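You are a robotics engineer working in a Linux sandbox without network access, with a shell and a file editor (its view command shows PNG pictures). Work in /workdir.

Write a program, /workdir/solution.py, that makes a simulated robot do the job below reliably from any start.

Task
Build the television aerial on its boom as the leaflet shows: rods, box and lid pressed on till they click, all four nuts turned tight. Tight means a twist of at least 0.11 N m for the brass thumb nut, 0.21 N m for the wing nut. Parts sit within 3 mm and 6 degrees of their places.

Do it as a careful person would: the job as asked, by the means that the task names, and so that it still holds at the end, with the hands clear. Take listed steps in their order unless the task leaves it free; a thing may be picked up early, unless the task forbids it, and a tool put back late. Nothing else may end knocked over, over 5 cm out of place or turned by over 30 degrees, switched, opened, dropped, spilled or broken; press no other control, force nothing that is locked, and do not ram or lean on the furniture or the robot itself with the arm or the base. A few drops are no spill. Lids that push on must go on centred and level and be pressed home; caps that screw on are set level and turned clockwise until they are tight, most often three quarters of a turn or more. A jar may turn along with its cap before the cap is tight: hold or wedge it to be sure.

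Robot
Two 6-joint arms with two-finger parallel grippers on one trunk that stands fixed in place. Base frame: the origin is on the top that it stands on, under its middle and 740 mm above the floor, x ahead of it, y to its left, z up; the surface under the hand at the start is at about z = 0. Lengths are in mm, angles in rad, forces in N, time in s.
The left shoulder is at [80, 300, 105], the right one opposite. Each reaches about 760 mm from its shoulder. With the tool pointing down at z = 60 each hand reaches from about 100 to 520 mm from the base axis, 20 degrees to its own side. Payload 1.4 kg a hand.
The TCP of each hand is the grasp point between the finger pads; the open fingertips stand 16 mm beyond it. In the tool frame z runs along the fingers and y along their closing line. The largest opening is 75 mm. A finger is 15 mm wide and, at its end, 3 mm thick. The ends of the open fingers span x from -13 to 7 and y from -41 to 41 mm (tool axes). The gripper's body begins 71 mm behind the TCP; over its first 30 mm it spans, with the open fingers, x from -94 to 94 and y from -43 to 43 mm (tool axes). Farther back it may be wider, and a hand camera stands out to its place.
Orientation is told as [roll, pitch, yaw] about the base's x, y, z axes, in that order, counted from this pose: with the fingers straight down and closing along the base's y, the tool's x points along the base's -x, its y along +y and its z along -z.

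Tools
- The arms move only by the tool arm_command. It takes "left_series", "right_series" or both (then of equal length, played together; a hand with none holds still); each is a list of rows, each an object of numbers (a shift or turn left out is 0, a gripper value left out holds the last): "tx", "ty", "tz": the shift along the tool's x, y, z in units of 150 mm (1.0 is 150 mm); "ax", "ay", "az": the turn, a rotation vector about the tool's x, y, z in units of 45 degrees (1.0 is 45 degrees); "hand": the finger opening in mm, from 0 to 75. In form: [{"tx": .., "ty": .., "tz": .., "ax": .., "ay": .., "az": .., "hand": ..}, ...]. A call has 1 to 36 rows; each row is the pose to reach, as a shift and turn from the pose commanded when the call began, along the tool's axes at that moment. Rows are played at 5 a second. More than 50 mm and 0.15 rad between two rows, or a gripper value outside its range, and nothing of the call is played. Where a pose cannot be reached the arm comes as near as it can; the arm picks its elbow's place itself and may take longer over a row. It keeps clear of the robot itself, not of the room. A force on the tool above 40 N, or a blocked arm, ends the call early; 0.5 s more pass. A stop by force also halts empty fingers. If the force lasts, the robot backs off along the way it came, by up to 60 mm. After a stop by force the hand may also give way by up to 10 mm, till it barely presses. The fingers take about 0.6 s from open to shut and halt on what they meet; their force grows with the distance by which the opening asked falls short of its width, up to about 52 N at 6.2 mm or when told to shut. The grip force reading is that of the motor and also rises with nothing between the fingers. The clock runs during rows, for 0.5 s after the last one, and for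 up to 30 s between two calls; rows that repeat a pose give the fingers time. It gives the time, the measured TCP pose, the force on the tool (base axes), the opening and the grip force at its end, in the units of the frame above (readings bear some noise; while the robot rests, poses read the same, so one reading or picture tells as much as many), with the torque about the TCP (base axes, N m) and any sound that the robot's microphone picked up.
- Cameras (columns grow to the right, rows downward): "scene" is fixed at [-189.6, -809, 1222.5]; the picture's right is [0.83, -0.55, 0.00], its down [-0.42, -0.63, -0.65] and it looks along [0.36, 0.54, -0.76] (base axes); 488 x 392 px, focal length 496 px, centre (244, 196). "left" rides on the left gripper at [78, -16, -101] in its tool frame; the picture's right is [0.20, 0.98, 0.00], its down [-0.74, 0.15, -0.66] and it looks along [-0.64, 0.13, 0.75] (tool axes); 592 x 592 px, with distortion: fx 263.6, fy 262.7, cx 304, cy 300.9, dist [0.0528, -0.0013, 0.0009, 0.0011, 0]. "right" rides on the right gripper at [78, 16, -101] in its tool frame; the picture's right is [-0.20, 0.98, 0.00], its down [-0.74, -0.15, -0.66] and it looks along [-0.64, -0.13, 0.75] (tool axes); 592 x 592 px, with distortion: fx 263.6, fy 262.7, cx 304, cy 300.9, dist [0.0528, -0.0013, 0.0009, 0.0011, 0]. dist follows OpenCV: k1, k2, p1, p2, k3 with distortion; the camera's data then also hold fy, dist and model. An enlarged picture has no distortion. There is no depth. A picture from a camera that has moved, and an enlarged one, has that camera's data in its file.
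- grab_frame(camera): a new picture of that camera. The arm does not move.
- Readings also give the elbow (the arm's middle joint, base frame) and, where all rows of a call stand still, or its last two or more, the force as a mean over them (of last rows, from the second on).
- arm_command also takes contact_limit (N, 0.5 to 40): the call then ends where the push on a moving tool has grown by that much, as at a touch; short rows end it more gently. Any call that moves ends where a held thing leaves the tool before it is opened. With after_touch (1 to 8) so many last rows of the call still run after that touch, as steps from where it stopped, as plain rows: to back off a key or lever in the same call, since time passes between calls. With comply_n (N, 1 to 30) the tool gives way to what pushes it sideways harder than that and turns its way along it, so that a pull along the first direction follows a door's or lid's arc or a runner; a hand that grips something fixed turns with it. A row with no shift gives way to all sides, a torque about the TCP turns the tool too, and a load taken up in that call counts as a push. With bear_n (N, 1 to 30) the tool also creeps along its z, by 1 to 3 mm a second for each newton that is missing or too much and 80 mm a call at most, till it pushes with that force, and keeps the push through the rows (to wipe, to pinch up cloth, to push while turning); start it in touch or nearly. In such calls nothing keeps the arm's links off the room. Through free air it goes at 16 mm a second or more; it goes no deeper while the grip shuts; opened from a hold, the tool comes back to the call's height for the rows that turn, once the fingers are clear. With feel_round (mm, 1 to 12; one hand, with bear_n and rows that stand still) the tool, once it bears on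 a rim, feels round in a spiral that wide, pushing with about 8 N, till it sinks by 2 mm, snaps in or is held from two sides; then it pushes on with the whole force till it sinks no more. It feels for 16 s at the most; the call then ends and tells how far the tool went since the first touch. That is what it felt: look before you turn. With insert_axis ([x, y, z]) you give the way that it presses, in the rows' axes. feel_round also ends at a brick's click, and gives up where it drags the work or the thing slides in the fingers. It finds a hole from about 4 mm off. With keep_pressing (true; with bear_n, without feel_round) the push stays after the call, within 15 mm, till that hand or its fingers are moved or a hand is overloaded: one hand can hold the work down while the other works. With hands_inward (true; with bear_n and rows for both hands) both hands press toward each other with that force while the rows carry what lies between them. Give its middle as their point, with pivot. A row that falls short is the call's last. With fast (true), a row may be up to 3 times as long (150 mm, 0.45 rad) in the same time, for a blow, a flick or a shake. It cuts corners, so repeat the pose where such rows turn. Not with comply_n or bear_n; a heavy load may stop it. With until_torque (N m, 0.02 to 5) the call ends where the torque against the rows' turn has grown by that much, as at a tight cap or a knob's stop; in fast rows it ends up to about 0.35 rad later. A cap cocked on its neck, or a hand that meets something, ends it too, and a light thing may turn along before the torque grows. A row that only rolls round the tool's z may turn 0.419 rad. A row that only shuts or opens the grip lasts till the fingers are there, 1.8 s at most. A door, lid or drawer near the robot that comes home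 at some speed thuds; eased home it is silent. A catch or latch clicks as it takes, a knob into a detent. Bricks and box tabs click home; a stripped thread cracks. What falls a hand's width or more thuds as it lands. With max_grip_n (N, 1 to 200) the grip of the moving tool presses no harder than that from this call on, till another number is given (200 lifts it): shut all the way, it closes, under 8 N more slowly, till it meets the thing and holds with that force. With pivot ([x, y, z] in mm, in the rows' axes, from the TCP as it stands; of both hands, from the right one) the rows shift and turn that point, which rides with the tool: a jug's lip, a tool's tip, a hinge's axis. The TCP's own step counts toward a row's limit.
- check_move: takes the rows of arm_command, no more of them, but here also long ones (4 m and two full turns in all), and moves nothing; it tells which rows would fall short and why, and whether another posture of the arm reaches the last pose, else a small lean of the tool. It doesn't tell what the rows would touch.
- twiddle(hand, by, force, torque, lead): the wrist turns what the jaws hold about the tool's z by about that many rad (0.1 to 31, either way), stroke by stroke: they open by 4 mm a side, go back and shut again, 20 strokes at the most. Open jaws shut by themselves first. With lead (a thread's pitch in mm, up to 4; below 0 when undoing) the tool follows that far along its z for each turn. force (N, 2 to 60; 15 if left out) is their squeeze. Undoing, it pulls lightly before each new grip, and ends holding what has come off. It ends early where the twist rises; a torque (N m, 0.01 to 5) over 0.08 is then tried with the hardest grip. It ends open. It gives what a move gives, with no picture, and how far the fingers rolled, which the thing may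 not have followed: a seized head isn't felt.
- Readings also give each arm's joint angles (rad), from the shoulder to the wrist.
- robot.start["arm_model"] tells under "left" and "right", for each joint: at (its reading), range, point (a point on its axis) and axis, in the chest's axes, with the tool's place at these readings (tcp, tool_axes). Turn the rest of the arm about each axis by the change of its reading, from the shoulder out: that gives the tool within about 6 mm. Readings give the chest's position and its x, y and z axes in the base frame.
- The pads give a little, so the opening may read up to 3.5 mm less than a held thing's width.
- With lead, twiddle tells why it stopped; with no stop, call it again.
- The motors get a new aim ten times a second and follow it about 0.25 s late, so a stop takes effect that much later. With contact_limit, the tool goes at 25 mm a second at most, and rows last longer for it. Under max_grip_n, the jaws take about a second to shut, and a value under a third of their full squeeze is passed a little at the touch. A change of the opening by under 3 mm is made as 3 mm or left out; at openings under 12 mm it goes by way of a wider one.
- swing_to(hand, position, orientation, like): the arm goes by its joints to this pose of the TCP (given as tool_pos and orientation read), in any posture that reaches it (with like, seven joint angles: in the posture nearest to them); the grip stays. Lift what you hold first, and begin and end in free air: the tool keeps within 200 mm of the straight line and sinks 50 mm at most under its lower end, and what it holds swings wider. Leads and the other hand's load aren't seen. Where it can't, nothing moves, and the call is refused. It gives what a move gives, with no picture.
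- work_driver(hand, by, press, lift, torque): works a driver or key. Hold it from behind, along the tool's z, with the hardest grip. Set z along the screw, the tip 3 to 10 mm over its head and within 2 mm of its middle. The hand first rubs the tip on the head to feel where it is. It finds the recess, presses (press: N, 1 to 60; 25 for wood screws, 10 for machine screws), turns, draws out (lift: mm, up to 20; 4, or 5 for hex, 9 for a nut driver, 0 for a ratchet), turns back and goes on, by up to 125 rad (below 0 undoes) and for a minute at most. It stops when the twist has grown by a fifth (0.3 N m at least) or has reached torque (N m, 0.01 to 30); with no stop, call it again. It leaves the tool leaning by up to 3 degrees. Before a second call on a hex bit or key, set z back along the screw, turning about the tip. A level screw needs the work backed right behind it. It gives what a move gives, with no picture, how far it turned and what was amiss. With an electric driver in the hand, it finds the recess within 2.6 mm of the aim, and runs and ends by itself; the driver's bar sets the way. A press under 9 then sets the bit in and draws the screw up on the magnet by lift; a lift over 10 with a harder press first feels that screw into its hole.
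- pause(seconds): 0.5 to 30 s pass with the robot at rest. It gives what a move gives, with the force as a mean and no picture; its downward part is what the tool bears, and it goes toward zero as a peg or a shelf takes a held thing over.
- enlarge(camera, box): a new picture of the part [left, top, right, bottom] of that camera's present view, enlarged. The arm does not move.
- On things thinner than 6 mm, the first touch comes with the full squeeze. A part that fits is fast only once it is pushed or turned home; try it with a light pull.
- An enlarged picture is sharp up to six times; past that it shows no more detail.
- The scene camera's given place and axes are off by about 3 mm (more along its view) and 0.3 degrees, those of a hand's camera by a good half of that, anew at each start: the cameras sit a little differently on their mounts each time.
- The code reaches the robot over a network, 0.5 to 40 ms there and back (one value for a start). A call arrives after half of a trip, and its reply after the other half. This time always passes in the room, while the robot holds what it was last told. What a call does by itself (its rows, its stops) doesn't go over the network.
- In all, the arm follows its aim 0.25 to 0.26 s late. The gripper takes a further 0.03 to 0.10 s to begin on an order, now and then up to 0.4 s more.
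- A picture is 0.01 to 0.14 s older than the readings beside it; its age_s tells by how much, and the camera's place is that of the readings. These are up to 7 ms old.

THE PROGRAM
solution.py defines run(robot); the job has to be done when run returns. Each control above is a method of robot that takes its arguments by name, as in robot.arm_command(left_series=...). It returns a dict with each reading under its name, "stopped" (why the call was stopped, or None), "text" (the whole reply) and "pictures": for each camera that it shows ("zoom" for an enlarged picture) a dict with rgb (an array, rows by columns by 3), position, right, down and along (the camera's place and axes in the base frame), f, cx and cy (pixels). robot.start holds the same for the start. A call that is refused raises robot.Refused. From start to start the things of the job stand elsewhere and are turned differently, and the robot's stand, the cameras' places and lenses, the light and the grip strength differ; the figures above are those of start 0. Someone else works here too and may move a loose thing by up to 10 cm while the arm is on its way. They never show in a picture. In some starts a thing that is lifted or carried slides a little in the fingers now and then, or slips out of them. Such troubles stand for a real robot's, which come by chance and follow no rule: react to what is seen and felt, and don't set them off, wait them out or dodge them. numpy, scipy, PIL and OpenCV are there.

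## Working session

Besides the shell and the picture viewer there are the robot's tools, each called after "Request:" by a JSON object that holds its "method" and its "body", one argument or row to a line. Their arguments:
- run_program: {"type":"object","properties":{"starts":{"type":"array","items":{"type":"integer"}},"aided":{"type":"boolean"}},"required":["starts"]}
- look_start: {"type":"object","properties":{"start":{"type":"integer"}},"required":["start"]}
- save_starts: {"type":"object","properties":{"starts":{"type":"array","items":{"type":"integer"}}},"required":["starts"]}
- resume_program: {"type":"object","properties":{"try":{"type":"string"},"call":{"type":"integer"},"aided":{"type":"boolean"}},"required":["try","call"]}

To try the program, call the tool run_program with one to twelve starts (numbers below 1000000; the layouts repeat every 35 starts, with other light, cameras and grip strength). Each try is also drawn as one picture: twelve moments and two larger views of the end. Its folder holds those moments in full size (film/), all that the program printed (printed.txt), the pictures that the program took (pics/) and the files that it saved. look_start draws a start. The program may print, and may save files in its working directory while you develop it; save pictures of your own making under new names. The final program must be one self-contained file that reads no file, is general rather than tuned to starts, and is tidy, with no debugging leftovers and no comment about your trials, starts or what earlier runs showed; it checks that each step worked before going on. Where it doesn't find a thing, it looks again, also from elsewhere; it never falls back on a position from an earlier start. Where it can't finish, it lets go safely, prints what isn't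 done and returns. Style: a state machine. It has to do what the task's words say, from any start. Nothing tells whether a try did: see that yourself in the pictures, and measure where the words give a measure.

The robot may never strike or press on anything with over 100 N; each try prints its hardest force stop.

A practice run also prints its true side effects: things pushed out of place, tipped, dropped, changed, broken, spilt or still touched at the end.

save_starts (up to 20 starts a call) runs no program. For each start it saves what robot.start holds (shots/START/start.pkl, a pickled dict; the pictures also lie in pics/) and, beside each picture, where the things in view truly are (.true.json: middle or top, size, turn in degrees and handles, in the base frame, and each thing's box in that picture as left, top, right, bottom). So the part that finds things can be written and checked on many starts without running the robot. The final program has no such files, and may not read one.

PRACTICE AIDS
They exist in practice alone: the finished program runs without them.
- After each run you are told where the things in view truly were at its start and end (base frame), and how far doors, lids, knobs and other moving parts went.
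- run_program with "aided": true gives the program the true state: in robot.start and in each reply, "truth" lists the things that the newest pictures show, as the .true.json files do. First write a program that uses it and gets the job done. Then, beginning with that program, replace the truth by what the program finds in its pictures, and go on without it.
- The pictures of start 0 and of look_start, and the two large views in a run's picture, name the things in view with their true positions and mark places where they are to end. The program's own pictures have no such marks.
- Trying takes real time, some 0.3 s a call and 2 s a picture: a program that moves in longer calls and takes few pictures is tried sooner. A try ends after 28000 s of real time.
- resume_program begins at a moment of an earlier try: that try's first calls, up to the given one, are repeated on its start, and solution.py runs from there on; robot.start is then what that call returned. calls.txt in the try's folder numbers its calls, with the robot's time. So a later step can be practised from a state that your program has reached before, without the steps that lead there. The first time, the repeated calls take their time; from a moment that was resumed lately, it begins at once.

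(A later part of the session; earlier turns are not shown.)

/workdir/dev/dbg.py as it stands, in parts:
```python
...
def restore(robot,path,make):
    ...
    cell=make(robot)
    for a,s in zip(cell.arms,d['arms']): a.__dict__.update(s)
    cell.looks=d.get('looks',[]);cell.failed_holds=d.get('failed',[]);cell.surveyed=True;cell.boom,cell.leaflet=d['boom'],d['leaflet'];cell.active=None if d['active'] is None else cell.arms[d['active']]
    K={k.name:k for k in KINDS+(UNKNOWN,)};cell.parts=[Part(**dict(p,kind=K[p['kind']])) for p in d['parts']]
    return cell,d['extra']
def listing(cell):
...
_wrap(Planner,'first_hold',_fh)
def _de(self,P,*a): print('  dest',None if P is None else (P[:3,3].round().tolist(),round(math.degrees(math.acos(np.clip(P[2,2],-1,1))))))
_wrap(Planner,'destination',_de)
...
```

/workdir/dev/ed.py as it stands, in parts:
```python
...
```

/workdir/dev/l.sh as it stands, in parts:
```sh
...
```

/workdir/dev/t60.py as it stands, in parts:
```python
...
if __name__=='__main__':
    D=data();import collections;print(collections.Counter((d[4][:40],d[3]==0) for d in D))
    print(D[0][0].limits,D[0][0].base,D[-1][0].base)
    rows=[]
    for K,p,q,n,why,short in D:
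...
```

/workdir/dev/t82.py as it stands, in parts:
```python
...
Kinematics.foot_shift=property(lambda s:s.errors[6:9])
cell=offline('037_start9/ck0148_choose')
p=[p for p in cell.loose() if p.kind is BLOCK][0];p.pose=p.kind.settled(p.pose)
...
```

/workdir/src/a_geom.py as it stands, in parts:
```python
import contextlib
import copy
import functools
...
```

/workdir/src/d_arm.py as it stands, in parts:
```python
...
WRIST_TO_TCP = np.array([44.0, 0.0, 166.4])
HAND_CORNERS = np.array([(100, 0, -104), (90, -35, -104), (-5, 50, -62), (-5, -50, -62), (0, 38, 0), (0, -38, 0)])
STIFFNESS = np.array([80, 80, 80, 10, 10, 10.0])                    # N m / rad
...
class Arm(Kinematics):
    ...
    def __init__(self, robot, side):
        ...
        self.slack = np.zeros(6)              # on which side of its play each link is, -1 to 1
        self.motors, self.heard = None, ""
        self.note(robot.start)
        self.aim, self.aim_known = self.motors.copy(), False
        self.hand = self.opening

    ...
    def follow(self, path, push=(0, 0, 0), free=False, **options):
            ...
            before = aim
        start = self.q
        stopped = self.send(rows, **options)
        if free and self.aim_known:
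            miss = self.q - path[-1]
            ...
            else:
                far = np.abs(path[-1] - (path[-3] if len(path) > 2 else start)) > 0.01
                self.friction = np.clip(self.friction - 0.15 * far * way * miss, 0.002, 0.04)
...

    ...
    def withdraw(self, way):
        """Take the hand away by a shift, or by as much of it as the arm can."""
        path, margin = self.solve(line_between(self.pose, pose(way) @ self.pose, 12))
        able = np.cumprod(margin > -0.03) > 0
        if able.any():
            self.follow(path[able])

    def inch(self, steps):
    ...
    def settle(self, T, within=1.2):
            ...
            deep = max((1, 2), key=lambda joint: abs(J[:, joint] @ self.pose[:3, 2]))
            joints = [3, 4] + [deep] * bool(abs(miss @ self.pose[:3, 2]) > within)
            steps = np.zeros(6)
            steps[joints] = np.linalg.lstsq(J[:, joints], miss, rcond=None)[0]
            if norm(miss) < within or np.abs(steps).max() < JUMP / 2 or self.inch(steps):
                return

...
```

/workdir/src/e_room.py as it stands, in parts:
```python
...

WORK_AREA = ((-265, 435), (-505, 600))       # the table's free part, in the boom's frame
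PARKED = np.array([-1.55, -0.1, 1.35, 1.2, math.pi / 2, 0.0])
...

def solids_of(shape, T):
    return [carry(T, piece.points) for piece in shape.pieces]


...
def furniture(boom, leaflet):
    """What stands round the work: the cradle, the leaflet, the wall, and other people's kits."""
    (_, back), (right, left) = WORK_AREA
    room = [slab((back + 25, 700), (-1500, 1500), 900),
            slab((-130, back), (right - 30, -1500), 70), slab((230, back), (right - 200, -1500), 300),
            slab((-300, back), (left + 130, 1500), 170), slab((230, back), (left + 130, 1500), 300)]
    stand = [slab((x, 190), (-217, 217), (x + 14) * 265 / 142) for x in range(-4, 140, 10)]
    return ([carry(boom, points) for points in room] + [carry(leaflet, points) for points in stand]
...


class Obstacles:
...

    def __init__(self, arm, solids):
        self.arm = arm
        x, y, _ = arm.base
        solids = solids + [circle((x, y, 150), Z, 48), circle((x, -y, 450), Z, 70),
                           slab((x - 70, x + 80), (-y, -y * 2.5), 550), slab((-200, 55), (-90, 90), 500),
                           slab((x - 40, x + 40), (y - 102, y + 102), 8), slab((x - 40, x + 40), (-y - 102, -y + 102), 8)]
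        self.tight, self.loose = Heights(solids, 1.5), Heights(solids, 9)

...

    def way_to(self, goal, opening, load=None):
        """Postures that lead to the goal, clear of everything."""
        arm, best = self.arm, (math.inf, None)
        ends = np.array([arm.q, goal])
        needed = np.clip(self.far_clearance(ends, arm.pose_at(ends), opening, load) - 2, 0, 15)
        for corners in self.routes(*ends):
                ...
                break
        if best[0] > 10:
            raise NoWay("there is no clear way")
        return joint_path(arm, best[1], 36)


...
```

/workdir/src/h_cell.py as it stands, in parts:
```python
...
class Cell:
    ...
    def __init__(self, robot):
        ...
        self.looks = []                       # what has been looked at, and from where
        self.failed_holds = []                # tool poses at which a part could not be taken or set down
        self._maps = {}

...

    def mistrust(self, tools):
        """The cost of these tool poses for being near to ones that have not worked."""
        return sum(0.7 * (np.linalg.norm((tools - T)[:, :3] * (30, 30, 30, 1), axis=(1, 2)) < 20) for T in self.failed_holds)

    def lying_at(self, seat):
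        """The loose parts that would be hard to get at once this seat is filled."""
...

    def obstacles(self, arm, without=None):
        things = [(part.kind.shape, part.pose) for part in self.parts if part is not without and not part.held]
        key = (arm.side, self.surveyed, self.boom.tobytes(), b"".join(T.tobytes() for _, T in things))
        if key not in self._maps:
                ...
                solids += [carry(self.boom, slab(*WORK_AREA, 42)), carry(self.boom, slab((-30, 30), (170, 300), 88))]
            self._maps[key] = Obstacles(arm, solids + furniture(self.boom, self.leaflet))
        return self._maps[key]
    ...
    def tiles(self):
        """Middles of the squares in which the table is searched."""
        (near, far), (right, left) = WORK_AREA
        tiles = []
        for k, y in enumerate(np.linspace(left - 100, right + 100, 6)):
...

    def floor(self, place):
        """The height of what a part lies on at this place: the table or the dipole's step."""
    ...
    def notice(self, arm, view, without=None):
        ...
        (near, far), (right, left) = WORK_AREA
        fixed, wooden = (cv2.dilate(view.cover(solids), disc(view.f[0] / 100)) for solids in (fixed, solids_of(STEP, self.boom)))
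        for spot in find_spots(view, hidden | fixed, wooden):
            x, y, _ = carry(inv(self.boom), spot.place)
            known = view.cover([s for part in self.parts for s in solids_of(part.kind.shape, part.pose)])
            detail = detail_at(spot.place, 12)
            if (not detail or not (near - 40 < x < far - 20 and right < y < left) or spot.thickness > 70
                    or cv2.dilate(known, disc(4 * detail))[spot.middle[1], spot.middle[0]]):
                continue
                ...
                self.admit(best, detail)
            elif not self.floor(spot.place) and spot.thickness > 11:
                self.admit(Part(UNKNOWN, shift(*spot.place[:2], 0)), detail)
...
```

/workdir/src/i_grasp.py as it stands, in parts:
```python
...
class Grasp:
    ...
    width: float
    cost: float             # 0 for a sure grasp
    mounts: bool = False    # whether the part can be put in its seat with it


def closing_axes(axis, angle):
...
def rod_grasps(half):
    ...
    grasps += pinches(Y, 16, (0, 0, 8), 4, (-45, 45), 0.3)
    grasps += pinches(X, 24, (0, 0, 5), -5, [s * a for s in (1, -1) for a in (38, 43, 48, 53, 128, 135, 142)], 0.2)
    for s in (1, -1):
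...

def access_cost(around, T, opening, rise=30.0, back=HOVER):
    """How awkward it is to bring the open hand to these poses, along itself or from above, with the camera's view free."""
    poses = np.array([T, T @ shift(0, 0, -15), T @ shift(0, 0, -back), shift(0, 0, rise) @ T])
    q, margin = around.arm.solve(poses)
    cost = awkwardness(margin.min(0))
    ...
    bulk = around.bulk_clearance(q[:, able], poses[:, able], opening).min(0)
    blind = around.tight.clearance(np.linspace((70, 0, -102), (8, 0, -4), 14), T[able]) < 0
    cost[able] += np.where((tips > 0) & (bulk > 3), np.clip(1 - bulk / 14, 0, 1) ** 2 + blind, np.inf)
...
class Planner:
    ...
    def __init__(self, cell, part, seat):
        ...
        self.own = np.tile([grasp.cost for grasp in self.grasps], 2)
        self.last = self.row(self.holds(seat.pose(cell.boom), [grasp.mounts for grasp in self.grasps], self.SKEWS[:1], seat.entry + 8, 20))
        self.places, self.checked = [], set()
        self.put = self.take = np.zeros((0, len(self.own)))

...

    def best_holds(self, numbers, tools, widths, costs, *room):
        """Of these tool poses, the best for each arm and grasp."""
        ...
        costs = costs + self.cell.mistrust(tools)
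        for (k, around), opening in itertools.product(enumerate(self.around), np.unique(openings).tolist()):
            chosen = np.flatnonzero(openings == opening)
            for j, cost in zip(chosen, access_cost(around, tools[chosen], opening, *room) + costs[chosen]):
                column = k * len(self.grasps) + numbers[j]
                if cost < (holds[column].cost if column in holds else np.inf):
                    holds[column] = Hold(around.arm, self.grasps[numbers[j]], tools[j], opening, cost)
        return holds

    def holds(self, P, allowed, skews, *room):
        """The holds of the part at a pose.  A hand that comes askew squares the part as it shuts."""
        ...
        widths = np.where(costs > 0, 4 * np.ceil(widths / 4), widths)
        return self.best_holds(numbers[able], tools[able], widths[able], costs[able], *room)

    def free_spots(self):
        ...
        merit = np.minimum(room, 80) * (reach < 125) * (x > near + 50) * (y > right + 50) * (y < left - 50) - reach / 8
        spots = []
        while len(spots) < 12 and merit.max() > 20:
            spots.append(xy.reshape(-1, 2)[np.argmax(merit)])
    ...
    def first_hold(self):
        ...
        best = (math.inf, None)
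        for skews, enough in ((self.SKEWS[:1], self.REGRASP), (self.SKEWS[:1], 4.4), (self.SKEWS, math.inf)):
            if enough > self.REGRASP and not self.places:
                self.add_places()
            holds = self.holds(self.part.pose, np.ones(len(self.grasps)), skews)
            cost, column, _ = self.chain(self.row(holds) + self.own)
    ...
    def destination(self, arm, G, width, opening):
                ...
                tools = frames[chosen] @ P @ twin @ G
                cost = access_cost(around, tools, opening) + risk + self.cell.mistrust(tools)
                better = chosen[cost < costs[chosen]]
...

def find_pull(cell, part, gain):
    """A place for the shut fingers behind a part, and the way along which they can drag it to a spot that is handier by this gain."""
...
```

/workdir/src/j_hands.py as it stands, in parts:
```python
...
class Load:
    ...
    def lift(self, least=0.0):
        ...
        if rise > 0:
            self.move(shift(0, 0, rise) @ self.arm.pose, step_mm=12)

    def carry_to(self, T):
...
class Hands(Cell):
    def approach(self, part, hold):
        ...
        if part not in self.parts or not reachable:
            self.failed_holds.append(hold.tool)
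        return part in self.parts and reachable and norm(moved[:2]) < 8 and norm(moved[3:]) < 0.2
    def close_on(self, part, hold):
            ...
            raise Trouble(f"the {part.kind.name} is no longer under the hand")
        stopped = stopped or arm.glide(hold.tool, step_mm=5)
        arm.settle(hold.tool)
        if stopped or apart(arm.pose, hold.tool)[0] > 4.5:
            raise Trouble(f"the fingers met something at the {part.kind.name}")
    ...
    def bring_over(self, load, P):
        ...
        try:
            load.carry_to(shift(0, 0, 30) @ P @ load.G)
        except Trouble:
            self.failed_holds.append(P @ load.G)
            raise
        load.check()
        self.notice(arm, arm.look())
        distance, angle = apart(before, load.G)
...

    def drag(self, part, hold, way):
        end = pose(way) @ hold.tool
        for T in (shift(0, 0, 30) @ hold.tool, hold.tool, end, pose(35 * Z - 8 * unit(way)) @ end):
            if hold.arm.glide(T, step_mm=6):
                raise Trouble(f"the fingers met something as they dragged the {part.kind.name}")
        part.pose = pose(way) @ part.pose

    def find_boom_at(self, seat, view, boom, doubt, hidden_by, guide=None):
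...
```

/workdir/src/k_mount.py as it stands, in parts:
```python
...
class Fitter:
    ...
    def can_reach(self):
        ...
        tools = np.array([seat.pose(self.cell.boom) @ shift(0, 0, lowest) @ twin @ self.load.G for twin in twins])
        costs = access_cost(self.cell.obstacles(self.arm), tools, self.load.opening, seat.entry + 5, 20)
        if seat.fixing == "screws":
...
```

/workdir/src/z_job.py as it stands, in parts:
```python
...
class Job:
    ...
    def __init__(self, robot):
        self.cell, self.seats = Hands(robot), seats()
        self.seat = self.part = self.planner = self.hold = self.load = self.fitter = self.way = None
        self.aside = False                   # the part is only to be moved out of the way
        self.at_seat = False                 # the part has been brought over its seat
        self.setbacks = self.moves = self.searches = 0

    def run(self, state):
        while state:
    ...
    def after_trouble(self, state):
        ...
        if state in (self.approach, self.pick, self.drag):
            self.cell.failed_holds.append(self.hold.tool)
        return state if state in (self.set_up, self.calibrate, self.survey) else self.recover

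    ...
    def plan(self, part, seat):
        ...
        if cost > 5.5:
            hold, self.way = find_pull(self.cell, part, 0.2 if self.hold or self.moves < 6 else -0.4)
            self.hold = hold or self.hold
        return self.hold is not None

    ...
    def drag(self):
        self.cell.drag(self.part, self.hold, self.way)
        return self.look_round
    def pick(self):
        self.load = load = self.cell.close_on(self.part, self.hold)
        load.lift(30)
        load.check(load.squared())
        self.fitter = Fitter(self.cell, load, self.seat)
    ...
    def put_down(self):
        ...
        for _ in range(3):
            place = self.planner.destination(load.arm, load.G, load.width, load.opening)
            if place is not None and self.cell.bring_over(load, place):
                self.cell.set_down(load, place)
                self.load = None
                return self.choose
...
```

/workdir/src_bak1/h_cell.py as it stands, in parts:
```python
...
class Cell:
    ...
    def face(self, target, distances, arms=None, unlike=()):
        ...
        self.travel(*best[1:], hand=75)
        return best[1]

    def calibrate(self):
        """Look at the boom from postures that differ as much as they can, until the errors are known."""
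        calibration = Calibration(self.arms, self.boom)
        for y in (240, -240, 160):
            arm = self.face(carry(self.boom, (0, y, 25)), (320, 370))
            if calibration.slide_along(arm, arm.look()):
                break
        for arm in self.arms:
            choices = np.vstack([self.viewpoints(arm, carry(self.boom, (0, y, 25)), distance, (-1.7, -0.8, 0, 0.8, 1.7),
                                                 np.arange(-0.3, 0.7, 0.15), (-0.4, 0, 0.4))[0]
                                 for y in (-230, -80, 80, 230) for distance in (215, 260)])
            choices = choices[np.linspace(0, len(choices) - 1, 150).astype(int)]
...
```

View /workdir/v/a.jpg

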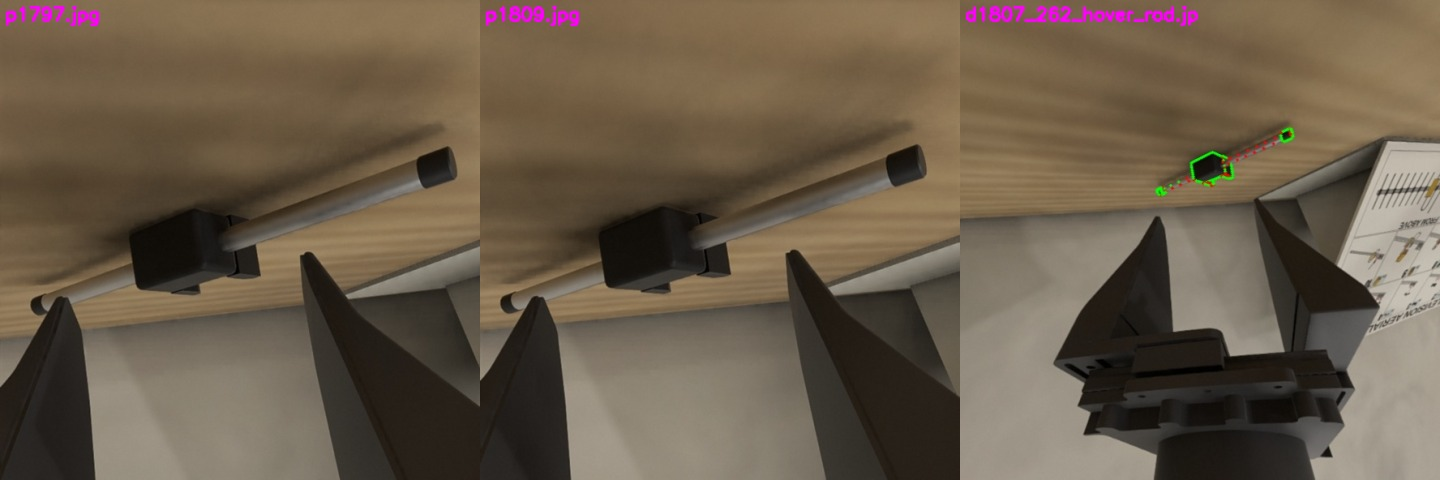

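```bash
cd /workdir && W=170 dev/l.sh 037_start7 150 217 | grep -E "chain|refind|hold.f|settled|pick:|held|notice|drag" | head -30; W=170 dev/l.sh 037_start6 1880 1892 | head; W=170 dev/l.sh 037_start13 1230 1500 | grep -E "chain|notice|>" | uniq -f1 | head -24
```

```text
151 refind clamp block 0.75 moved [1.83 -3.53 -12.1 -0.42 0.45 -0.48] vs rest [-11.56 -0.33 1.38]
151 hold.follow [1.83 -3.53 -12.1 -0.42 0.45 -0.48] floor -12.3 score 0.81
151 notice +unknown thing[623 445 8] 0.00 +unknown thing[616 413 8] 0.00
153 hold.follow [-0.41 3.02 2.03 0.26 -0.05 0.26] floor -10.3 score 0.89
169 settled [-0.22 1.79 2.16] -> [3.2 -0.5 3.32 -0.15 -1.07 -0.42] calls 15 F [2.5 -0.4 1.2]
169 pick: the fingers met something at the clamp block
174 notice +clamp block[742 381 -1] 0.88 -unknown thing[616 413 8]
174 chain clamp block [742 381 12] tilt 1 cost 4.48 left w 20 z [0.74 0.14 -0.66] 
177 refind clamp block 0.78 moved [-0.96 1.37 -10.02 0.63 -0.24 0.83] vs rest [-9.39 0.49 0.92]
177 hold.follow [-0.96 1.37 -10.02 0.63 -0.24 0.83] floor -10.0 score 0.89
179 hold.follow [0.81 0.22 -0.85 -0.44 0.44 -0.32] floor -11.0 score 0.88
192 settled [1.42 0.32 5.46] -> [-0.79 0.02 0.14 0.04 0.21 0.14] calls 12 F [-0.6 0.2 -0.8]
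193 pick: the fingers did not shut on the clamp block
199 notice +clamp block[761 412 2] 0.67 -unknown thing[623 445 8]
199 chain clamp block [761 412 11] tilt 0 cost 3.78 left w 20 z [0.74 0.27 -0.62] 
202 refind clamp block 0.77 moved [1.44 -0.48 -10.52 -0.13 0.68 -0.01] vs rest [-10.35 -0.14 0.96]
202 hold.follow [1.44 -0.48 -10.52 -0.13 0.68 -0.01] floor -11.0 score 0.88
204 hold.follow [0.64 0.54 -0.17 0.12 0.4 0.01] floor -11.3 score 0.9
214 settled [1.38 -0.52 7.25] -> [-0.41 0.29 -0.66 0.17 0.14 0.15] calls 9 F [7.7 0.4 0.6]
215 pick: a pose is out of reach
1882 refind rod 0.82 moved [0.11 -0.85 4.21 0.49 0.1 0.1] vs rest [4.36 -0.01 0.63]
1882 hold.follow [0.11 -0.85 4.21 0.49 0.1 0.1] floor 4.2 score 0.83
1882 > pick rod
1884 hold.follow [-4.64 -0.63 -1.09 0.31 0.29 -0.18] floor 3.0 score 0.83
1889 settled [0.63 -0.5 3.02] -> [-0.15 -0.88 0.32 -0.03 0.27 -0.09] calls 4 F [-1.1 6.6 -1.6]
1890 pick: a pose is out of reach
1890 > recover rod
1891 > recover_load rod
1891 recover_load: a pose is out of reach
1891 > recover rod
1233 settled [3.09 -3.21 -4.08] -> [-0.57 1.28 1.09 1.39 0.64 -0.34] calls 6 F [-2.6 -2.6 -1.4]
1245 settled [-0.93 -0.14 -5.23] -> [0.14 0.22 0.29 0.6 -0.03 0.07] calls 6 F [-1.9 0.3 0.4]
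1271 settled [2.75 -1.78 -3.73] -> [-0.65 -0.75 0.88 0.4 0.54 0.05] calls 21 F [1.7 2.8 0.2]
1283 settled [-1.8 0.2 -5.35] -> [-0.19 -1.03 -1.37 -0.25 -0.17 -0.03] calls 6 F [1 0.4 -0.3]
1295 settled [2.03 -1.26 -3.88] -> [-0.94 -0.27 -0.71 0.37 0.78 0.54] calls 7 F [-0.2 -0.2 -0.4]
1321 settled [3.11 -1.91 -2.5] -> [-0.34 -0.26 0.33 0.35 0.79 0.16] calls 8 F [1.7 2.5 1.1]
1330 settled [0.54 -1.93 -2.82] -> [1.2 0.61 -0.41 0.92 0.2 0.53] calls 4 F [-1.5 -3 -1.6]
1346 > check_seat thumb nut
1347 > tick_off thumb nut
1347 > choose thumb nut
1347 chain thumb nut [256 35 9] tilt 1 cost inf
1347 > look_round thumb nut
1350 notice +thumb nut[256 35 10] 0.63
1350 > choose thumb nut
1350 chain thumb nut [256 35 9] tilt 0 cost inf
1350 > look_round thumb nut
1353 notice +thumb nut[261 37 7] 0.59
1353 > choose thumb nut
1353 chain thumb nut [261 37 7] tilt 89 cost inf
1353 > look_round thumb nut
1358 notice +unknown thing[259 47 8] 0.00
1361 notice +thumb nut[255 33 8] 0.83 -unknown thing[259 47 8]
1361 > choose thumb nut
1361 chain thumb nut [255 33 9] tilt 0 cost inf
```

```bash
cd /workdir && cp -r src src_bak4 && cat > /tmp/e1.py <<'E'
exec(open('dev/ed.py').read())
sub('d_arm.py',"""HAND_CORNERS = np.array([(100, 0, -104), (90, -35, -104), (-5, 50, -62), (-5, -50, -62), (0, 38, 0), (0, -38, 0)])""",
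"""HAND_CORNERS = np.array([(100, 0, -104), (90, -35, -104), (-5, 50, -62), (-5, -50, -62), (0, 38, 0), (0, -38, 0),
                         (-95, 35, -75), (-95, -35, -75)])""")
sub('d_arm.py',"""        self.motors, self.heard = None, ""
""","""        self.motors, self.heard = None, ""
        self.trail = collections.deque(maxlen=20)   # the postures in which the last moves began, the latest first
""")
sub('a_geom.py',"import contextlib\n","import collections\nimport contextlib\n")
sub('d_arm.py',"""        start = self.q
        stopped = self.send(rows, **options)
""","""        self.trail.appendleft(self.q)
        stopped = self.send(rows, **options)
""")
sub('d_arm.py',"path[-3] if len(path) > 2 else start)","path[-3] if len(path) > 2 else self.trail[0])")
sub('d_arm.py','''        """Take the hand away by a shift, or by as much of it as the arm can."""
        path, margin = self.solve(line_between(self.pose, pose(way) @ self.pose, 12))
        able = np.cumprod(margin > -0.03) > 0
        if able.any():
            self.follow(path[able])
''','''        """Take the hand away by a shift.  Where the arm cannot go straight on, the shoulder gains the height."""
        path, margin = self.solve(line_between(self.pose, pose(way) @ self.pose, 12))
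        path = [self.q, *path[np.cumprod(margin > -0.01) > 0]]
        short = self.pose[2, 3] + way[2] - self.pose_at(path[-1])[2, 3]
        if short > 2:
            path += list(path[-1] + np.outer((0.5, 1), np.eye(6)[1] * short / self.jacobian(path[-1])[2, 1]))
        return self.follow(path[1:] or path)
''')
sub('d_arm.py',"""            joints = [3, 4] + [deep] * bool(abs(miss @ self.pose[:3, 2]) > within)
            steps = np.zeros(6)
            steps[joints] = np.linalg.lstsq(J[:, joints], miss, rcond=None)[0]
""","""            joints = [3, 4] + [deep] * bool(abs(miss @ self.pose[:3, 2]) > max(within, 0.4 * self.height_doubt))
            steps = np.zeros(6)
            steps[joints] = np.clip(np.linalg.lstsq(J[:, joints], miss, rcond=None)[0], -0.04, 0.04)
""")
sub('e_room.py',"WORK_AREA = ((-265, 435), (-505, 600))       # the table's free part, in the boom's frame",
"""WORK_AREA = ((-265, 435), (-535, 580))       # the table's free part, in the boom's frame
NEIGHBOUR = ((-80, 215), (-1500, -538))      # where other people's kit lies next to it""")
sub('e_room.py','''def solids_of(shape, T):''','''class Hollows(Heights):
    """The same, but with room under what hangs free above the table."""
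    CEILING = 1000

    def __init__(self, solids, margin):
        super().__init__([points for points in solids if not 25 < points[:, 2].min() < 60], margin)
        roofs = [points for points in solids if 25 < points[:, 2].min() < 60]
        self.tops, self.bottoms = Heights(roofs, margin), Heights([self.mirrored(points) for points in roofs], margin)

    def mirrored(self, P):
        return P * (1, 1, -1) + self.CEILING * Z

    def above(self, P):
        return np.minimum(super().above(P), np.maximum(self.tops.above(P), self.bottoms.above(self.mirrored(P)) - 3))


def solids_of(shape, T):''')
sub('e_room.py',"""    (_, back), (right, left) = WORK_AREA
    room = [slab((back + 25, 700), (-1500, 1500), 900),
            slab((-130, back), (right - 30, -1500), 70), slab((230, back), (right - 200, -1500), 300),
            slab((-300, back), (left + 130, 1500), 170), slab((230, back), (left + 130, 1500), 300)]
""","""    room = [slab((452, 700), (-1500, 1500), 900), slab(*NEIGHBOUR, 70),
            *[slab(xs, (y, 2 * y), top) for xs, top in (((-300, 190), 170), ((190, 452), 300)) for y in (-730, 745)]]
""")
sub('e_room.py',"""    def __init__(self, arm, solids):
        self.arm = arm""","""    def __init__(self, arm, solids, maps=Heights):
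        self.arm = arm""")
sub('e_room.py',"slab((-200, 55), (-90, 90), 500),","circle((0, 0, 300), Z, 58), slab((-300, 0), (-70, 70), 600),")
sub('e_room.py',"Heights(solids, 1.5), Heights(solids, 9)","maps(solids, 1.5), maps(solids, 9)")
sub('e_room.py','''    def way_to(self, goal, opening, load=None):
        """Postures that lead to the goal, clear of everything."""
        arm, best = self.arm, (math.inf, None)
        ends = np.array([arm.q, goal])
        needed''','''    def best_route(self, ends, opening, load):
        """The corners of a way between two postures that is clear of everything, or None."""
        arm, best = self.arm, (10, None)
        needed''')
sub('e_room.py','''        if best[0] > 10:
            raise NoWay("there is no clear way")
        return joint_path(arm, best[1], 36)
''','''        return best[1]

    def way_to(self, goal, opening, load=None):
        """Postures that lead to the goal.  Out of a tight spot, they first go back to where the arm has just been."""
        arm = self.arm
        been = [q for q in arm.trail if 10 < apart(arm.pose_at(q), arm.pose)[0] < 90 and np.abs(q - arm.q).max() < 0.6
                and self.far_clearance(q, arm.pose_at(q), opening, load) > 5]
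        for start in [arm.q] + been[:1]:
            corners = self.best_route(np.array([start, goal]), opening, load)
            if corners:
                return joint_path(arm, [arm.q] + corners, 36)
        raise NoWay("there is no clear way")
''')
sub('h_cell.py',"""        self.failed_holds = []                # tool poses at which a part could not be taken or set down
""","""        self.failed_holds = []                # by which a part could not be taken
        self.failed_places = []               # where a part could not be set down
""")
sub('h_cell.py','''    def mistrust(self, tools):
        """The cost of these tool poses for being near to ones that have not worked."""
        return sum(0.7 * (np.linalg.norm((tools - T)[:, :3] * (30, 30, 30, 1), axis=(1, 2)) < 20) for T in self.failed_holds)
''','''    def mistrust(self, tools):
        """The cost of these tool poses for being near to ones that have not worked, or like them."""
        return sum(0.45 * (np.linalg.norm((tools - hold.tool)[:, :3] * (30, 30, 30, scale), axis=(1, 2)) < 20)
                   for hold in self.failed_holds for scale in (1, 0.2))
''')
sub('h_cell.py',"""    def obstacles(self, arm, without=None):""","""    def obstacles(self, arm, without=None, maps=Heights):""")
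sub('h_cell.py',"key = (arm.side, self.surveyed,","key = (arm.side, maps, self.surveyed,")
sub('h_cell.py',"furniture(self.boom, self.leaflet))","furniture(self.boom, self.leaflet), maps)")
sub('h_cell.py',"""        (near, far), (right, left) = WORK_AREA
        fixed, wooden""","""        fixed, wooden""")
sub('h_cell.py',"""            x, y, _ = carry(inv(self.boom), spot.place)
""","")
sub('h_cell.py',"""            if (not detail or not (near - 40 < x < far - 20 and right < y < left) or spot.thickness > 70
""","""            if (not detail or not self.on_table(spot.place, 95) or spot.thickness > 70
""")
sub('h_cell.py',"elif not self.floor(spot.place) and spot.thickness > 11:","elif self.on_table(spot.place, -25) and not self.floor(spot.place) and spot.thickness > 11:")
sub('h_cell.py','''    def floor(self, place):''','''    def on_table(self, place, spare):
        """Whether a place lies in the work area, or no farther than this beyond its ends and clear of the neighbour."""
        (near, far), (right, left) = WORK_AREA
        x, y, _ = carry(inv(self.boom), place)
        beside_kit = y < NEIGHBOUR[1][1] + 12 and NEIGHBOUR[0][0] - 25 < x < NEIGHBOUR[0][1] + 25
        return near - 40 < x < far + min(spare, 0) and right - spare < y < left + spare and not beside_kit

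    def floor(self, place):''')

# grasps
sub('i_grasp.py',"grasps += pinches(X, 24, (0, 0, 5), -5, [","grasps += pinches(X, 24, (0, 0, 5), -3.5, [")
sub('i_grasp.py','''def access_cost(around, T, opening, rise=30.0, back=HOVER):
    """How awkward it is to bring the open hand to these poses, along itself or from above, with the camera's view free."""
    poses = np.array([T, T @ shift(0, 0, -15), T @ shift(0, 0, -back), shift(0, 0, rise) @ T])
    q, margin''','''def from_above(T, rise=30.0, back=HOVER):
    """The poses that a hand passes as it comes to T along itself, and leaves upward."""
    return np.array([T, T @ shift(0, 0, -15), T @ shift(0, 0, -back), shift(0, 0, rise) @ T])


def way_out(T):
    """The level shift that draws a leaning hand back."""
    back = -T[..., :3, 2] * (1, 1, 0)
    return 55 * back / np.maximum(np.linalg.norm(back, axis=-1, keepdims=True), 1e-6)


def from_the_side(T):
    """The poses that a hand passes as it comes to T along itself, draws back over the table, and then leaves upward."""
    out = np.zeros_like(T)
    out[..., :3, 3] = way_out(T)
    return np.array([T @ shift(0, 0, -back) for back in (0, 8, 16, 28, 40, HOVER)]
                    + [shift(0, 0, rise) @ T + share * out for share, rise in ((0.3, 2), (0.6, 2), (1, 2), (1, 15), (1, 30))])


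def access_cost(around, poses, opening):
    """How awkward it is to take the open hand through these poses, with the camera's view free at the first."""
    q, margin''')
sub('i_grasp.py',"(8, 0, -4), 14), T[able]) < 0","(8, 0, -4), 14), poses[0, able]) < 0")
sub('i_grasp.py',"""    cost: float

    def follow""","""    cost: float
    way: np.ndarray = None  # along which the part is first drawn over the table

    def follow""")
sub('i_grasp.py',"""        self.last = self.row(self.holds(seat.pose(cell.boom), [grasp.mounts for grasp in self.grasps], self.SKEWS[:1], seat.entry + 8, 20))
""","""        self.last = self.row(self.holds(seat.pose(cell.boom), [grasp.mounts for grasp in self.grasps], self.SKEWS[:1],
                                        functools.partial(from_above, rise=seat.entry + 8, back=20)))
""")
sub('i_grasp.py','''    def best_holds(self, numbers, tools, widths, costs, *room):''','''    def best_holds(self, numbers, tools, widths, costs, access=from_above):''')
sub('i_grasp.py','''        for (k, around), opening in itertools.product(enumerate(self.around), np.unique(openings).tolist()):
            chosen = np.flatnonzero(openings == opening)
            for j, cost in zip(chosen, access_cost(around, tools[chosen], opening, *room) + costs[chosen]):
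                column = k * len(self.grasps) + numbers[j]
                if cost < (holds[column].cost if column in holds else np.inf):
                    holds[column] = Hold(around.arm, self.grasps[numbers[j]], tools[j], opening, cost)
''','''        for (k, arm), opening in itertools.product(enumerate(self.cell.arms), np.unique(openings).tolist()):
            around = self.cell.obstacles(arm, self.part, Hollows) if access is from_the_side else self.around[k]
            chosen = np.flatnonzero(openings == opening)
            stretch = np.maximum(np.linalg.norm(tools[chosen, :2, 3] - arm.base[:2], axis=1) - 510, 0) / 70
            for j, cost in zip(chosen, access_cost(around, access(tools[chosen]), opening) + costs[chosen] + stretch):
                column = k * len(self.grasps) + numbers[j]
                if cost < (holds[column].cost if column in holds else np.inf):
                    way = way_out(tools[j]) if access is from_the_side else None
                    holds[column] = Hold(arm, self.grasps[numbers[j]], tools[j], opening, cost, way)
''')
sub('i_grasp.py',"def holds(self, P, allowed, skews, *room):","def holds(self, P, allowed, skews, access):")
sub('i_grasp.py',"widths[able], costs[able], *room)","widths[able], costs[able], access)")
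sub('i_grasp.py',"""        spots = []
        while""","""        for place in self.cell.failed_places:
            merit[np.linalg.norm(xy - place[:2, 3], axis=2) < 60] = 0
        spots = []
        while""")
sub('i_grasp.py',"""        for skews, enough in ((self.SKEWS[:1], self.REGRASP), (self.SKEWS[:1], 4.4), (self.SKEWS, math.inf)):""",
"""        for skews, access, enough in ((self.SKEWS[:1], from_above, self.REGRASP), (self.SKEWS[:1], from_above, 4.4),
                                      (self.SKEWS, from_above, math.inf), (self.SKEWS[:1], from_the_side, math.inf)):""")
sub('i_grasp.py',"np.ones(len(self.grasps)), skews)","np.ones(len(self.grasps)), skews, access)")
sub('i_grasp.py',"cost = access_cost(around, tools, opening) + risk + self.cell.mistrust(tools)","cost = access_cost(around, from_above(tools), opening) + risk")
s=open('src/i_grasp.py').read();s=s[:s.index('def find_pull')]+'''class Puller:
    """Finds where the shut fingers can stand, behind a part or on it, to drag it to a handier spot."""

    def __init__(self, cell, part):
        self.cell, self.part, self.dice = cell, part, np.random.default_rng(len(cell.looks))
        self.balance, self.skin = carry(part.pose, part.kind.balance) * (1, 1, 0), carry(part.pose, part.kind.skin)
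        self.heights = cell.obstacles(cell.arms[0], part).tight
        self.body, self.wide_body = (Heights(solids_of(part.kind.shape, part.pose), margin) for margin in (1, 5))
        self.tips = hand_points(0)[0][hand_points(0)[0][:, 2] > -25]

    def badness(self, way):
        """Of the spot that this way leads to: for being far, near or crowded."""
        far = min(norm(self.balance + way - arm.base) for arm in self.cell.arms)
        rings = np.vstack([circle(self.balance + way, Z, self.part.kind.spread + r) for r in (12, 25, 45)])
        return max(far - 450, 200 - far, 0) / 60 + 4 * np.mean(self.heights.above(rings) < 0)

    def ways(self, gain):
        """The free ways that lead to spots which are handier by this gain, the best first."""
        ways = [length * rot(Z * angle * DEG) @ X for angle in range(0, 360, 15) for length in (35, 60, 90)]
        ways = [way for way in ways if self.badness(way) < self.badness(0) - gain
                and self.heights.above(self.skin * (1, 1, 0) + np.linspace(15 * unit(way), way, 8)[:, None]).min() >= 0]
        return sorted(ways, key=self.badness)

    def stands(self, arm, count=3000):
        """Tool poses, drawn at random, at which the fingertips can come down near the part; and their costs."""
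        swing, lean, roll = self.dice.uniform((-0.8, 0, -1.9), (0.8, 1.1, 1.9), (count, 3)).T
        heading = math.atan2(*(self.balance - arm.base)[1::-1])
        T = np.tile(np.eye(4), (count, 1, 1))
        T[:, :3, :3] = turns_about(2, heading + swing) @ turns_about(1, -lean) @ turns_about(2, roll) @ DOWN
        T[:, :3, 3] = self.dice.choice(self.skin, count) + self.dice.normal(0, 9, (count, 3)) - TIP * T[:, :3, 2]
        T[:, 2, 3] -= self.wide_body.clearance(self.tips, T) - 0.5
        costs = access_cost(self.cell.obstacles(arm, self.part), from_above(T), 0) + lean / 2 + self.cell.mistrust(T)
        return T[np.isfinite(costs)], costs[np.isfinite(costs)]

    def slip_cost(self, T, way):
        """For the risk that the part does not follow: least where the fingers catch it in line with its middle."""
        ends = T[:, :3, 3] + TIP * T[:, :3, 2]
        caught = self.body.clearance(self.tips, pose(12 * unit(way)) @ T) < -4
        on_top = np.abs(self.body.above(ends[:, None] + circle((0, 0, 0), Z, 3.5, 8)) - 3).max(1) < 4
        on_top &= ends[:, 2] > 7
        return np.where(caught, 0, np.where(on_top, 1.5, np.inf)) + np.abs((ends - self.balance) @ cross(Z, unit(way))) / 15

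    def find(self, gain):
        """The best hold for dragging, or None."""
        best, ways = None, self.ways(gain)
        for turn_, arm in itertools.product(range(25 * bool(ways)), self.cell.arms):
            if best and turn_ > 2:
                break
            T, costs = self.stands(arm)
            for way in ways if len(T) else ():
                totals = costs + self.slip_cost(T, way) + self.badness(way)
                few = [i for i in np.argsort(totals)[:12] if totals[i] < (best.cost if best else np.inf)]
                passed = [from_above(pose(share * way) @ T[few], back=15) for share in (0.25, 0.5, 0.75, 1)]
                for i, cost in zip(few, access_cost(self.cell.obstacles(arm, self.part), np.concatenate(passed), 0)):
                    if totals[i] + cost < (best.cost if best else np.inf):
                        best = Hold(arm, None, T[i], 0, totals[i] + cost, way)
        return best
'''
open('src/i_grasp.py','w').write(s)
sub('k_mount.py',"access_cost(self.cell.obstacles(self.arm), tools, self.load.opening, seat.entry + 5, 20)","access_cost(self.cell.obstacles(self.arm), from_above(tools, seat.entry + 5, 20), self.load.opening)")

# hands
sub('j_hands.py',"""            self.move(shift(0, 0, rise) @ self.arm.pose, step_mm=12)
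""","""            self.moved(self.arm.withdraw(min(rise, 70) * Z))

    def draw_out(self, way):
        \"\"\"Slide the part over the table, out from under what covers it.\"\"\"
        self.move(pose(way + 1.5 * Z) @ self.arm.pose, step_mm=8)
        self.origin = pose(way) @ self.origin
""")
sub('j_hands.py',"self.failed_holds.append(hold.tool)","self.failed_holds.append(hold)")
sub('j_hands.py',"""        stopped = stopped or arm.glide(hold.tool, step_mm=5)
        arm.settle(hold.tool)
        if stopped or apart(arm.pose, hold.tool)[0] > 4.5:""","""        goal = shift(0, 0, -0.3 * arm.height_doubt) @ hold.tool
        stopped = stopped or arm.glide(goal, step_mm=5)
        arm.settle(goal)
        if stopped or apart(arm.pose, goal)[0] > 3.5 + arm.height_doubt:""")
sub('j_hands.py',"""        try:
            load.carry_to(shift(0, 0, 30) @ P @ load.G)
        except Trouble:
            self.failed_holds.append(P @ load.G)
            raise
""","""        load.carry_to(shift(0, 0, 30) @ P @ load.G)
""")
sub('j_hands.py','''    def drag(self, part, hold, way):
        end = pose(way) @ hold.tool
        for T in (shift(0, 0, 30) @ hold.tool, hold.tool, end, pose(35 * Z - 8 * unit(way)) @ end):
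            if hold.arm.glide(T, step_mm=6):
                raise Trouble(f"the fingers met something as they dragged the {part.kind.name}")
        part.pose = pose(way) @ part.pose
''','''    def drag(self, part, hold):
        """Set the shut fingers down behind a part or on it, and draw them along, bearing down lightly."""
        for T, force in ((shift(0, 0, 25) @ hold.tool, 0), (hold.tool, 0), (hold.tool, 2), (pose(hold.way) @ hold.tool, 2)):
            if hold.arm.glide(T, step_mm=6, push=-force * Z):
                raise Trouble(f"the fingers met something as they dragged the {part.kind.name}")
        part.pose = pose(hold.way) @ part.pose
        hold.arm.withdraw(35 * Z - 5 * unit(hold.way))
''')
# job
sub('z_job.py',"self.fitter = self.way = None","self.fitter = self.place = None")
sub('z_job.py',"""            self.cell.failed_holds.append(self.hold.tool)
        return state if""","""            self.cell.failed_holds.append(self.hold)
        if state == self.put_down and self.place is not None:
            self.cell.failed_places.append(self.place)
        return state if""")
sub('z_job.py',"""            hold, self.way = find_pull(self.cell, part, 0.2 if self.hold or self.moves < 6 else -0.4)
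            self.hold = hold or self.hold
""","""            self.hold = Puller(self.cell, part).find(0.2 if self.hold or self.moves < 6 else -0.4) or self.hold
""")
sub('z_job.py',"self.cell.drag(self.part, self.hold, self.way)","self.cell.drag(self.part, self.hold)")
sub('z_job.py',"""        load.lift(30)
""","""        if self.hold.way is not None:
            load.draw_out(self.hold.way)
        load.lift(30)
""")
sub('z_job.py',"""            place = self.planner.destination(load.arm, load.G, load.width, load.opening)
            if place is not None and self.cell.bring_over(load, place):
                self.cell.set_down(load, place)
""","""            self.place = self.planner.destination(load.arm, load.G, load.width, load.opening)
            if self.place is not None and self.cell.bring_over(load, self.place):
                self.cell.set_down(load, self.place)
""")
sub('z_job.py',"""        self.cell.failed_holds.append(self.hold.tool)
        return self.put_back""","""        self.cell.failed_holds.append(self.hold)
        return self.put_back""")
sub('z_job.py',"""        self.at_seat = False
        return self.put_down if""","""        self.at_seat, self.planner = False, Planner(self.cell, self.part, self.planner.seat)
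        return self.put_down if""")
sub('z_job.py',"""        self.setbacks = self.moves = self.searches = 0
        if all""","""        self.setbacks = self.moves = self.searches = 0
        self.cell.failed_holds.clear()
        if all""")
E
python /tmp/e1.py; grep -n "def circle" -A8 src/a_geom.py; grep -n "failed" dev/dbg.py | cut -c1-200
```

```text
143:def circle(centre, normal, radius, n=20):
144-    normal = unit(normal)
145-    u = unit(cross(normal, X if abs(normal[0]) < 0.8 else Y))
146-    a = np.arange(n)[:, None] * 2 * math.pi / n
147-    return centre + radius * (1 + 3.3 / n ** 2) * (np.cos(a) * u + np.sin(a) * cross(normal, u))
148-
149-
150-def box(xs, ys, zs, tone, rounding=0.0):
151-    corners = np.array(list(itertools.product(sorted(xs), sorted(ys), sorted(zs))), float)
33:      parts=[dict(vars(p),kind=p.kind.name) for p in cell.parts],extra=extra,looks=cell.looks,failed=cell.failed_holds)
40:    cell.looks=d.get('looks',[]);cell.failed_holds=d.get('failed',[]);cell.surveyed=True;cell.boom,cell.leaflet=d['boom'],d['leaflet'];cell.active=None if d['active'] is None else cell.arms[d['acti
```

```bash
cd /workdir && cat > /tmp/e2.py <<'E'
exec(open('dev/ed.py').read())
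sub('h_cell.py',"(tools - hold.tool)","(tools - T)")
sub('h_cell.py',"for hold in self.failed_holds for scale","for T in self.failed_holds for scale")
sub('h_cell.py',"# by which a part could not be taken","# tool poses at which a part could not be taken")
sub('j_hands.py',"self.failed_holds.append(hold)","self.failed_holds.append(hold.tool)")
s=open('src/z_job.py').read().replace("failed_holds.append(self.hold)","failed_holds.append(self.hold.tool)");open('src/z_job.py','w').write(s)
s=open('dev/dbg.py').read()
s=s.replace("    for a,s in zip(cell.arms,d['arms']): a.__dict__.update(s)\n","    for a,s in zip(cell.arms,d['arms']):\n        a.__dict__.update(s)\n        if int(path.split('/')[-2][:3])<=37: a.errors[6:9]-=a.foot_shift-a.errors[6:9]\n")
s=s.replace("def _de(self,P","def _pf(self,h,gain): print('  pull',h and (h.arm.side,h.tool[:3,3].round(),h.tool[:3,2].round(2),'way',h.way.round(),round(h.cost,2)))\n_wrap(Puller,'find',_pf)\ndef _de(self,P")
open('dev/dbg.py','w').write(s)
E
python /tmp/e2.py; cd dev; export OMP_NUM_THREADS=1 OPENBLAS_NUM_THREADS=1; sed -i '/^Kinematics.foot_shift/d' t8[2-5].py; cat > t89.py <<'E'
from env import *
def go(ck,kind,near=None):
    cell=offline(ck);ps=[p for p in cell.loose() if p.kind is kind]
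    if near: ps.sort(key=lambda p:norm(p.core[:2]-near))
    p=ps[0];p.pose=p.kind.settled(p.pose)
    S=[s for s in seats() if s.kind is kind][-1]
    for it in range(3):
        t=time.time();c,h=Planner(cell,p,S).first_hold();t1=time.time()
        print(ck,p.core.round(),'chain %.1f'%c,h and (h.arm.side,h.grasp.width,h.tool[:3,2],h.way),'%.1fs'%(t1-t))
        if c<5.5 or h and h.way is not None: break
        h=Puller(cell,p).find(0.2);print('   pull',h and (h.arm.side,carry(h.tool,(0,0,TIP))-p.core*(1,1,0),h.tool[:3,2],h.way,round(h.cost,2)),'%.1fs'%(time.time()-t1))
        if not h: break
        p.pose=pose(h.way)@p.pose
go('037_start9/ck0148_choose',BLOCK)
go('037_start13/ck1347_choose',THUMB_NUT)
go('037_start7/ck0174_choose',BLOCK)
go('037_start0/ck1768_choose',ROD,(596,-392))
go('037_start0/ck1849_choose',ROD,(666,-345))
E
python t89.py
```

```text
037_start9/ck0148_choose [690. 570.  11.] chain inf None 0.8s
   pull ('left', array([ 1.48, 18.62, 25.4 ]), array([ 0.8 , -0.26, -0.55]), array([-86.93, -23.29,   0.  ]), np.float64(7.45)) 0.6s
037_start9/ck0148_choose [603. 547.  11.] chain inf None 0.5s
   pull ('left', array([-5.5 ,  1.83, 21.63]), array([ 0.56,  0.15, -0.82]), array([-57.96,  15.53,   0.  ]), np.float64(3.92)) 1.2s
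037_start9/ck0148_choose [545. 562.  11.] chain 4.1 ('left', 72, array([ 0.5 , -0.04, -0.87]), None) 0.3s
037_start13/ck1347_choose [256.  35.   8.] chain inf None 1.5s
   pull None 0.0s
037_start7/ck0174_choose [742. 381.  11.] chain 6.7 ('left', 20, array([ 0.73,  0.14, -0.67]), None) 0.5s
   pull ('left', array([-0.47, 19.03, 21.03]), array([ 0.76, -0.05, -0.65]), array([-57.96, -15.53,   0.  ]), np.float64(4.61)) 0.7s
037_start7/ck0174_choose [684. 366.  11.] chain 5.4 ('left', 20, array([ 0.68, -0.19, -0.71]), None) 0.6s
037_start0/ck1768_choose [ 596. -392.    8.] chain 3.6 ('right', 24, array([ 0.59,  0.32, -0.74]), None) 0.9s
037_start0/ck1849_choose [ 666. -345.    8.] chain inf None 0.3s
   pull ('right', array([26.93,  1.32, 11.14]), array([ 0.62,  0.04, -0.79]), array([-90.,   0.,   0.]), np.float64(1.56)) 1.3s
037_start0/ck1849_choose [ 576. -345.    8.] chain 5.2 ('right', 6, array([ 0.14,  0.22, -0.97]), None) 1.3s
```

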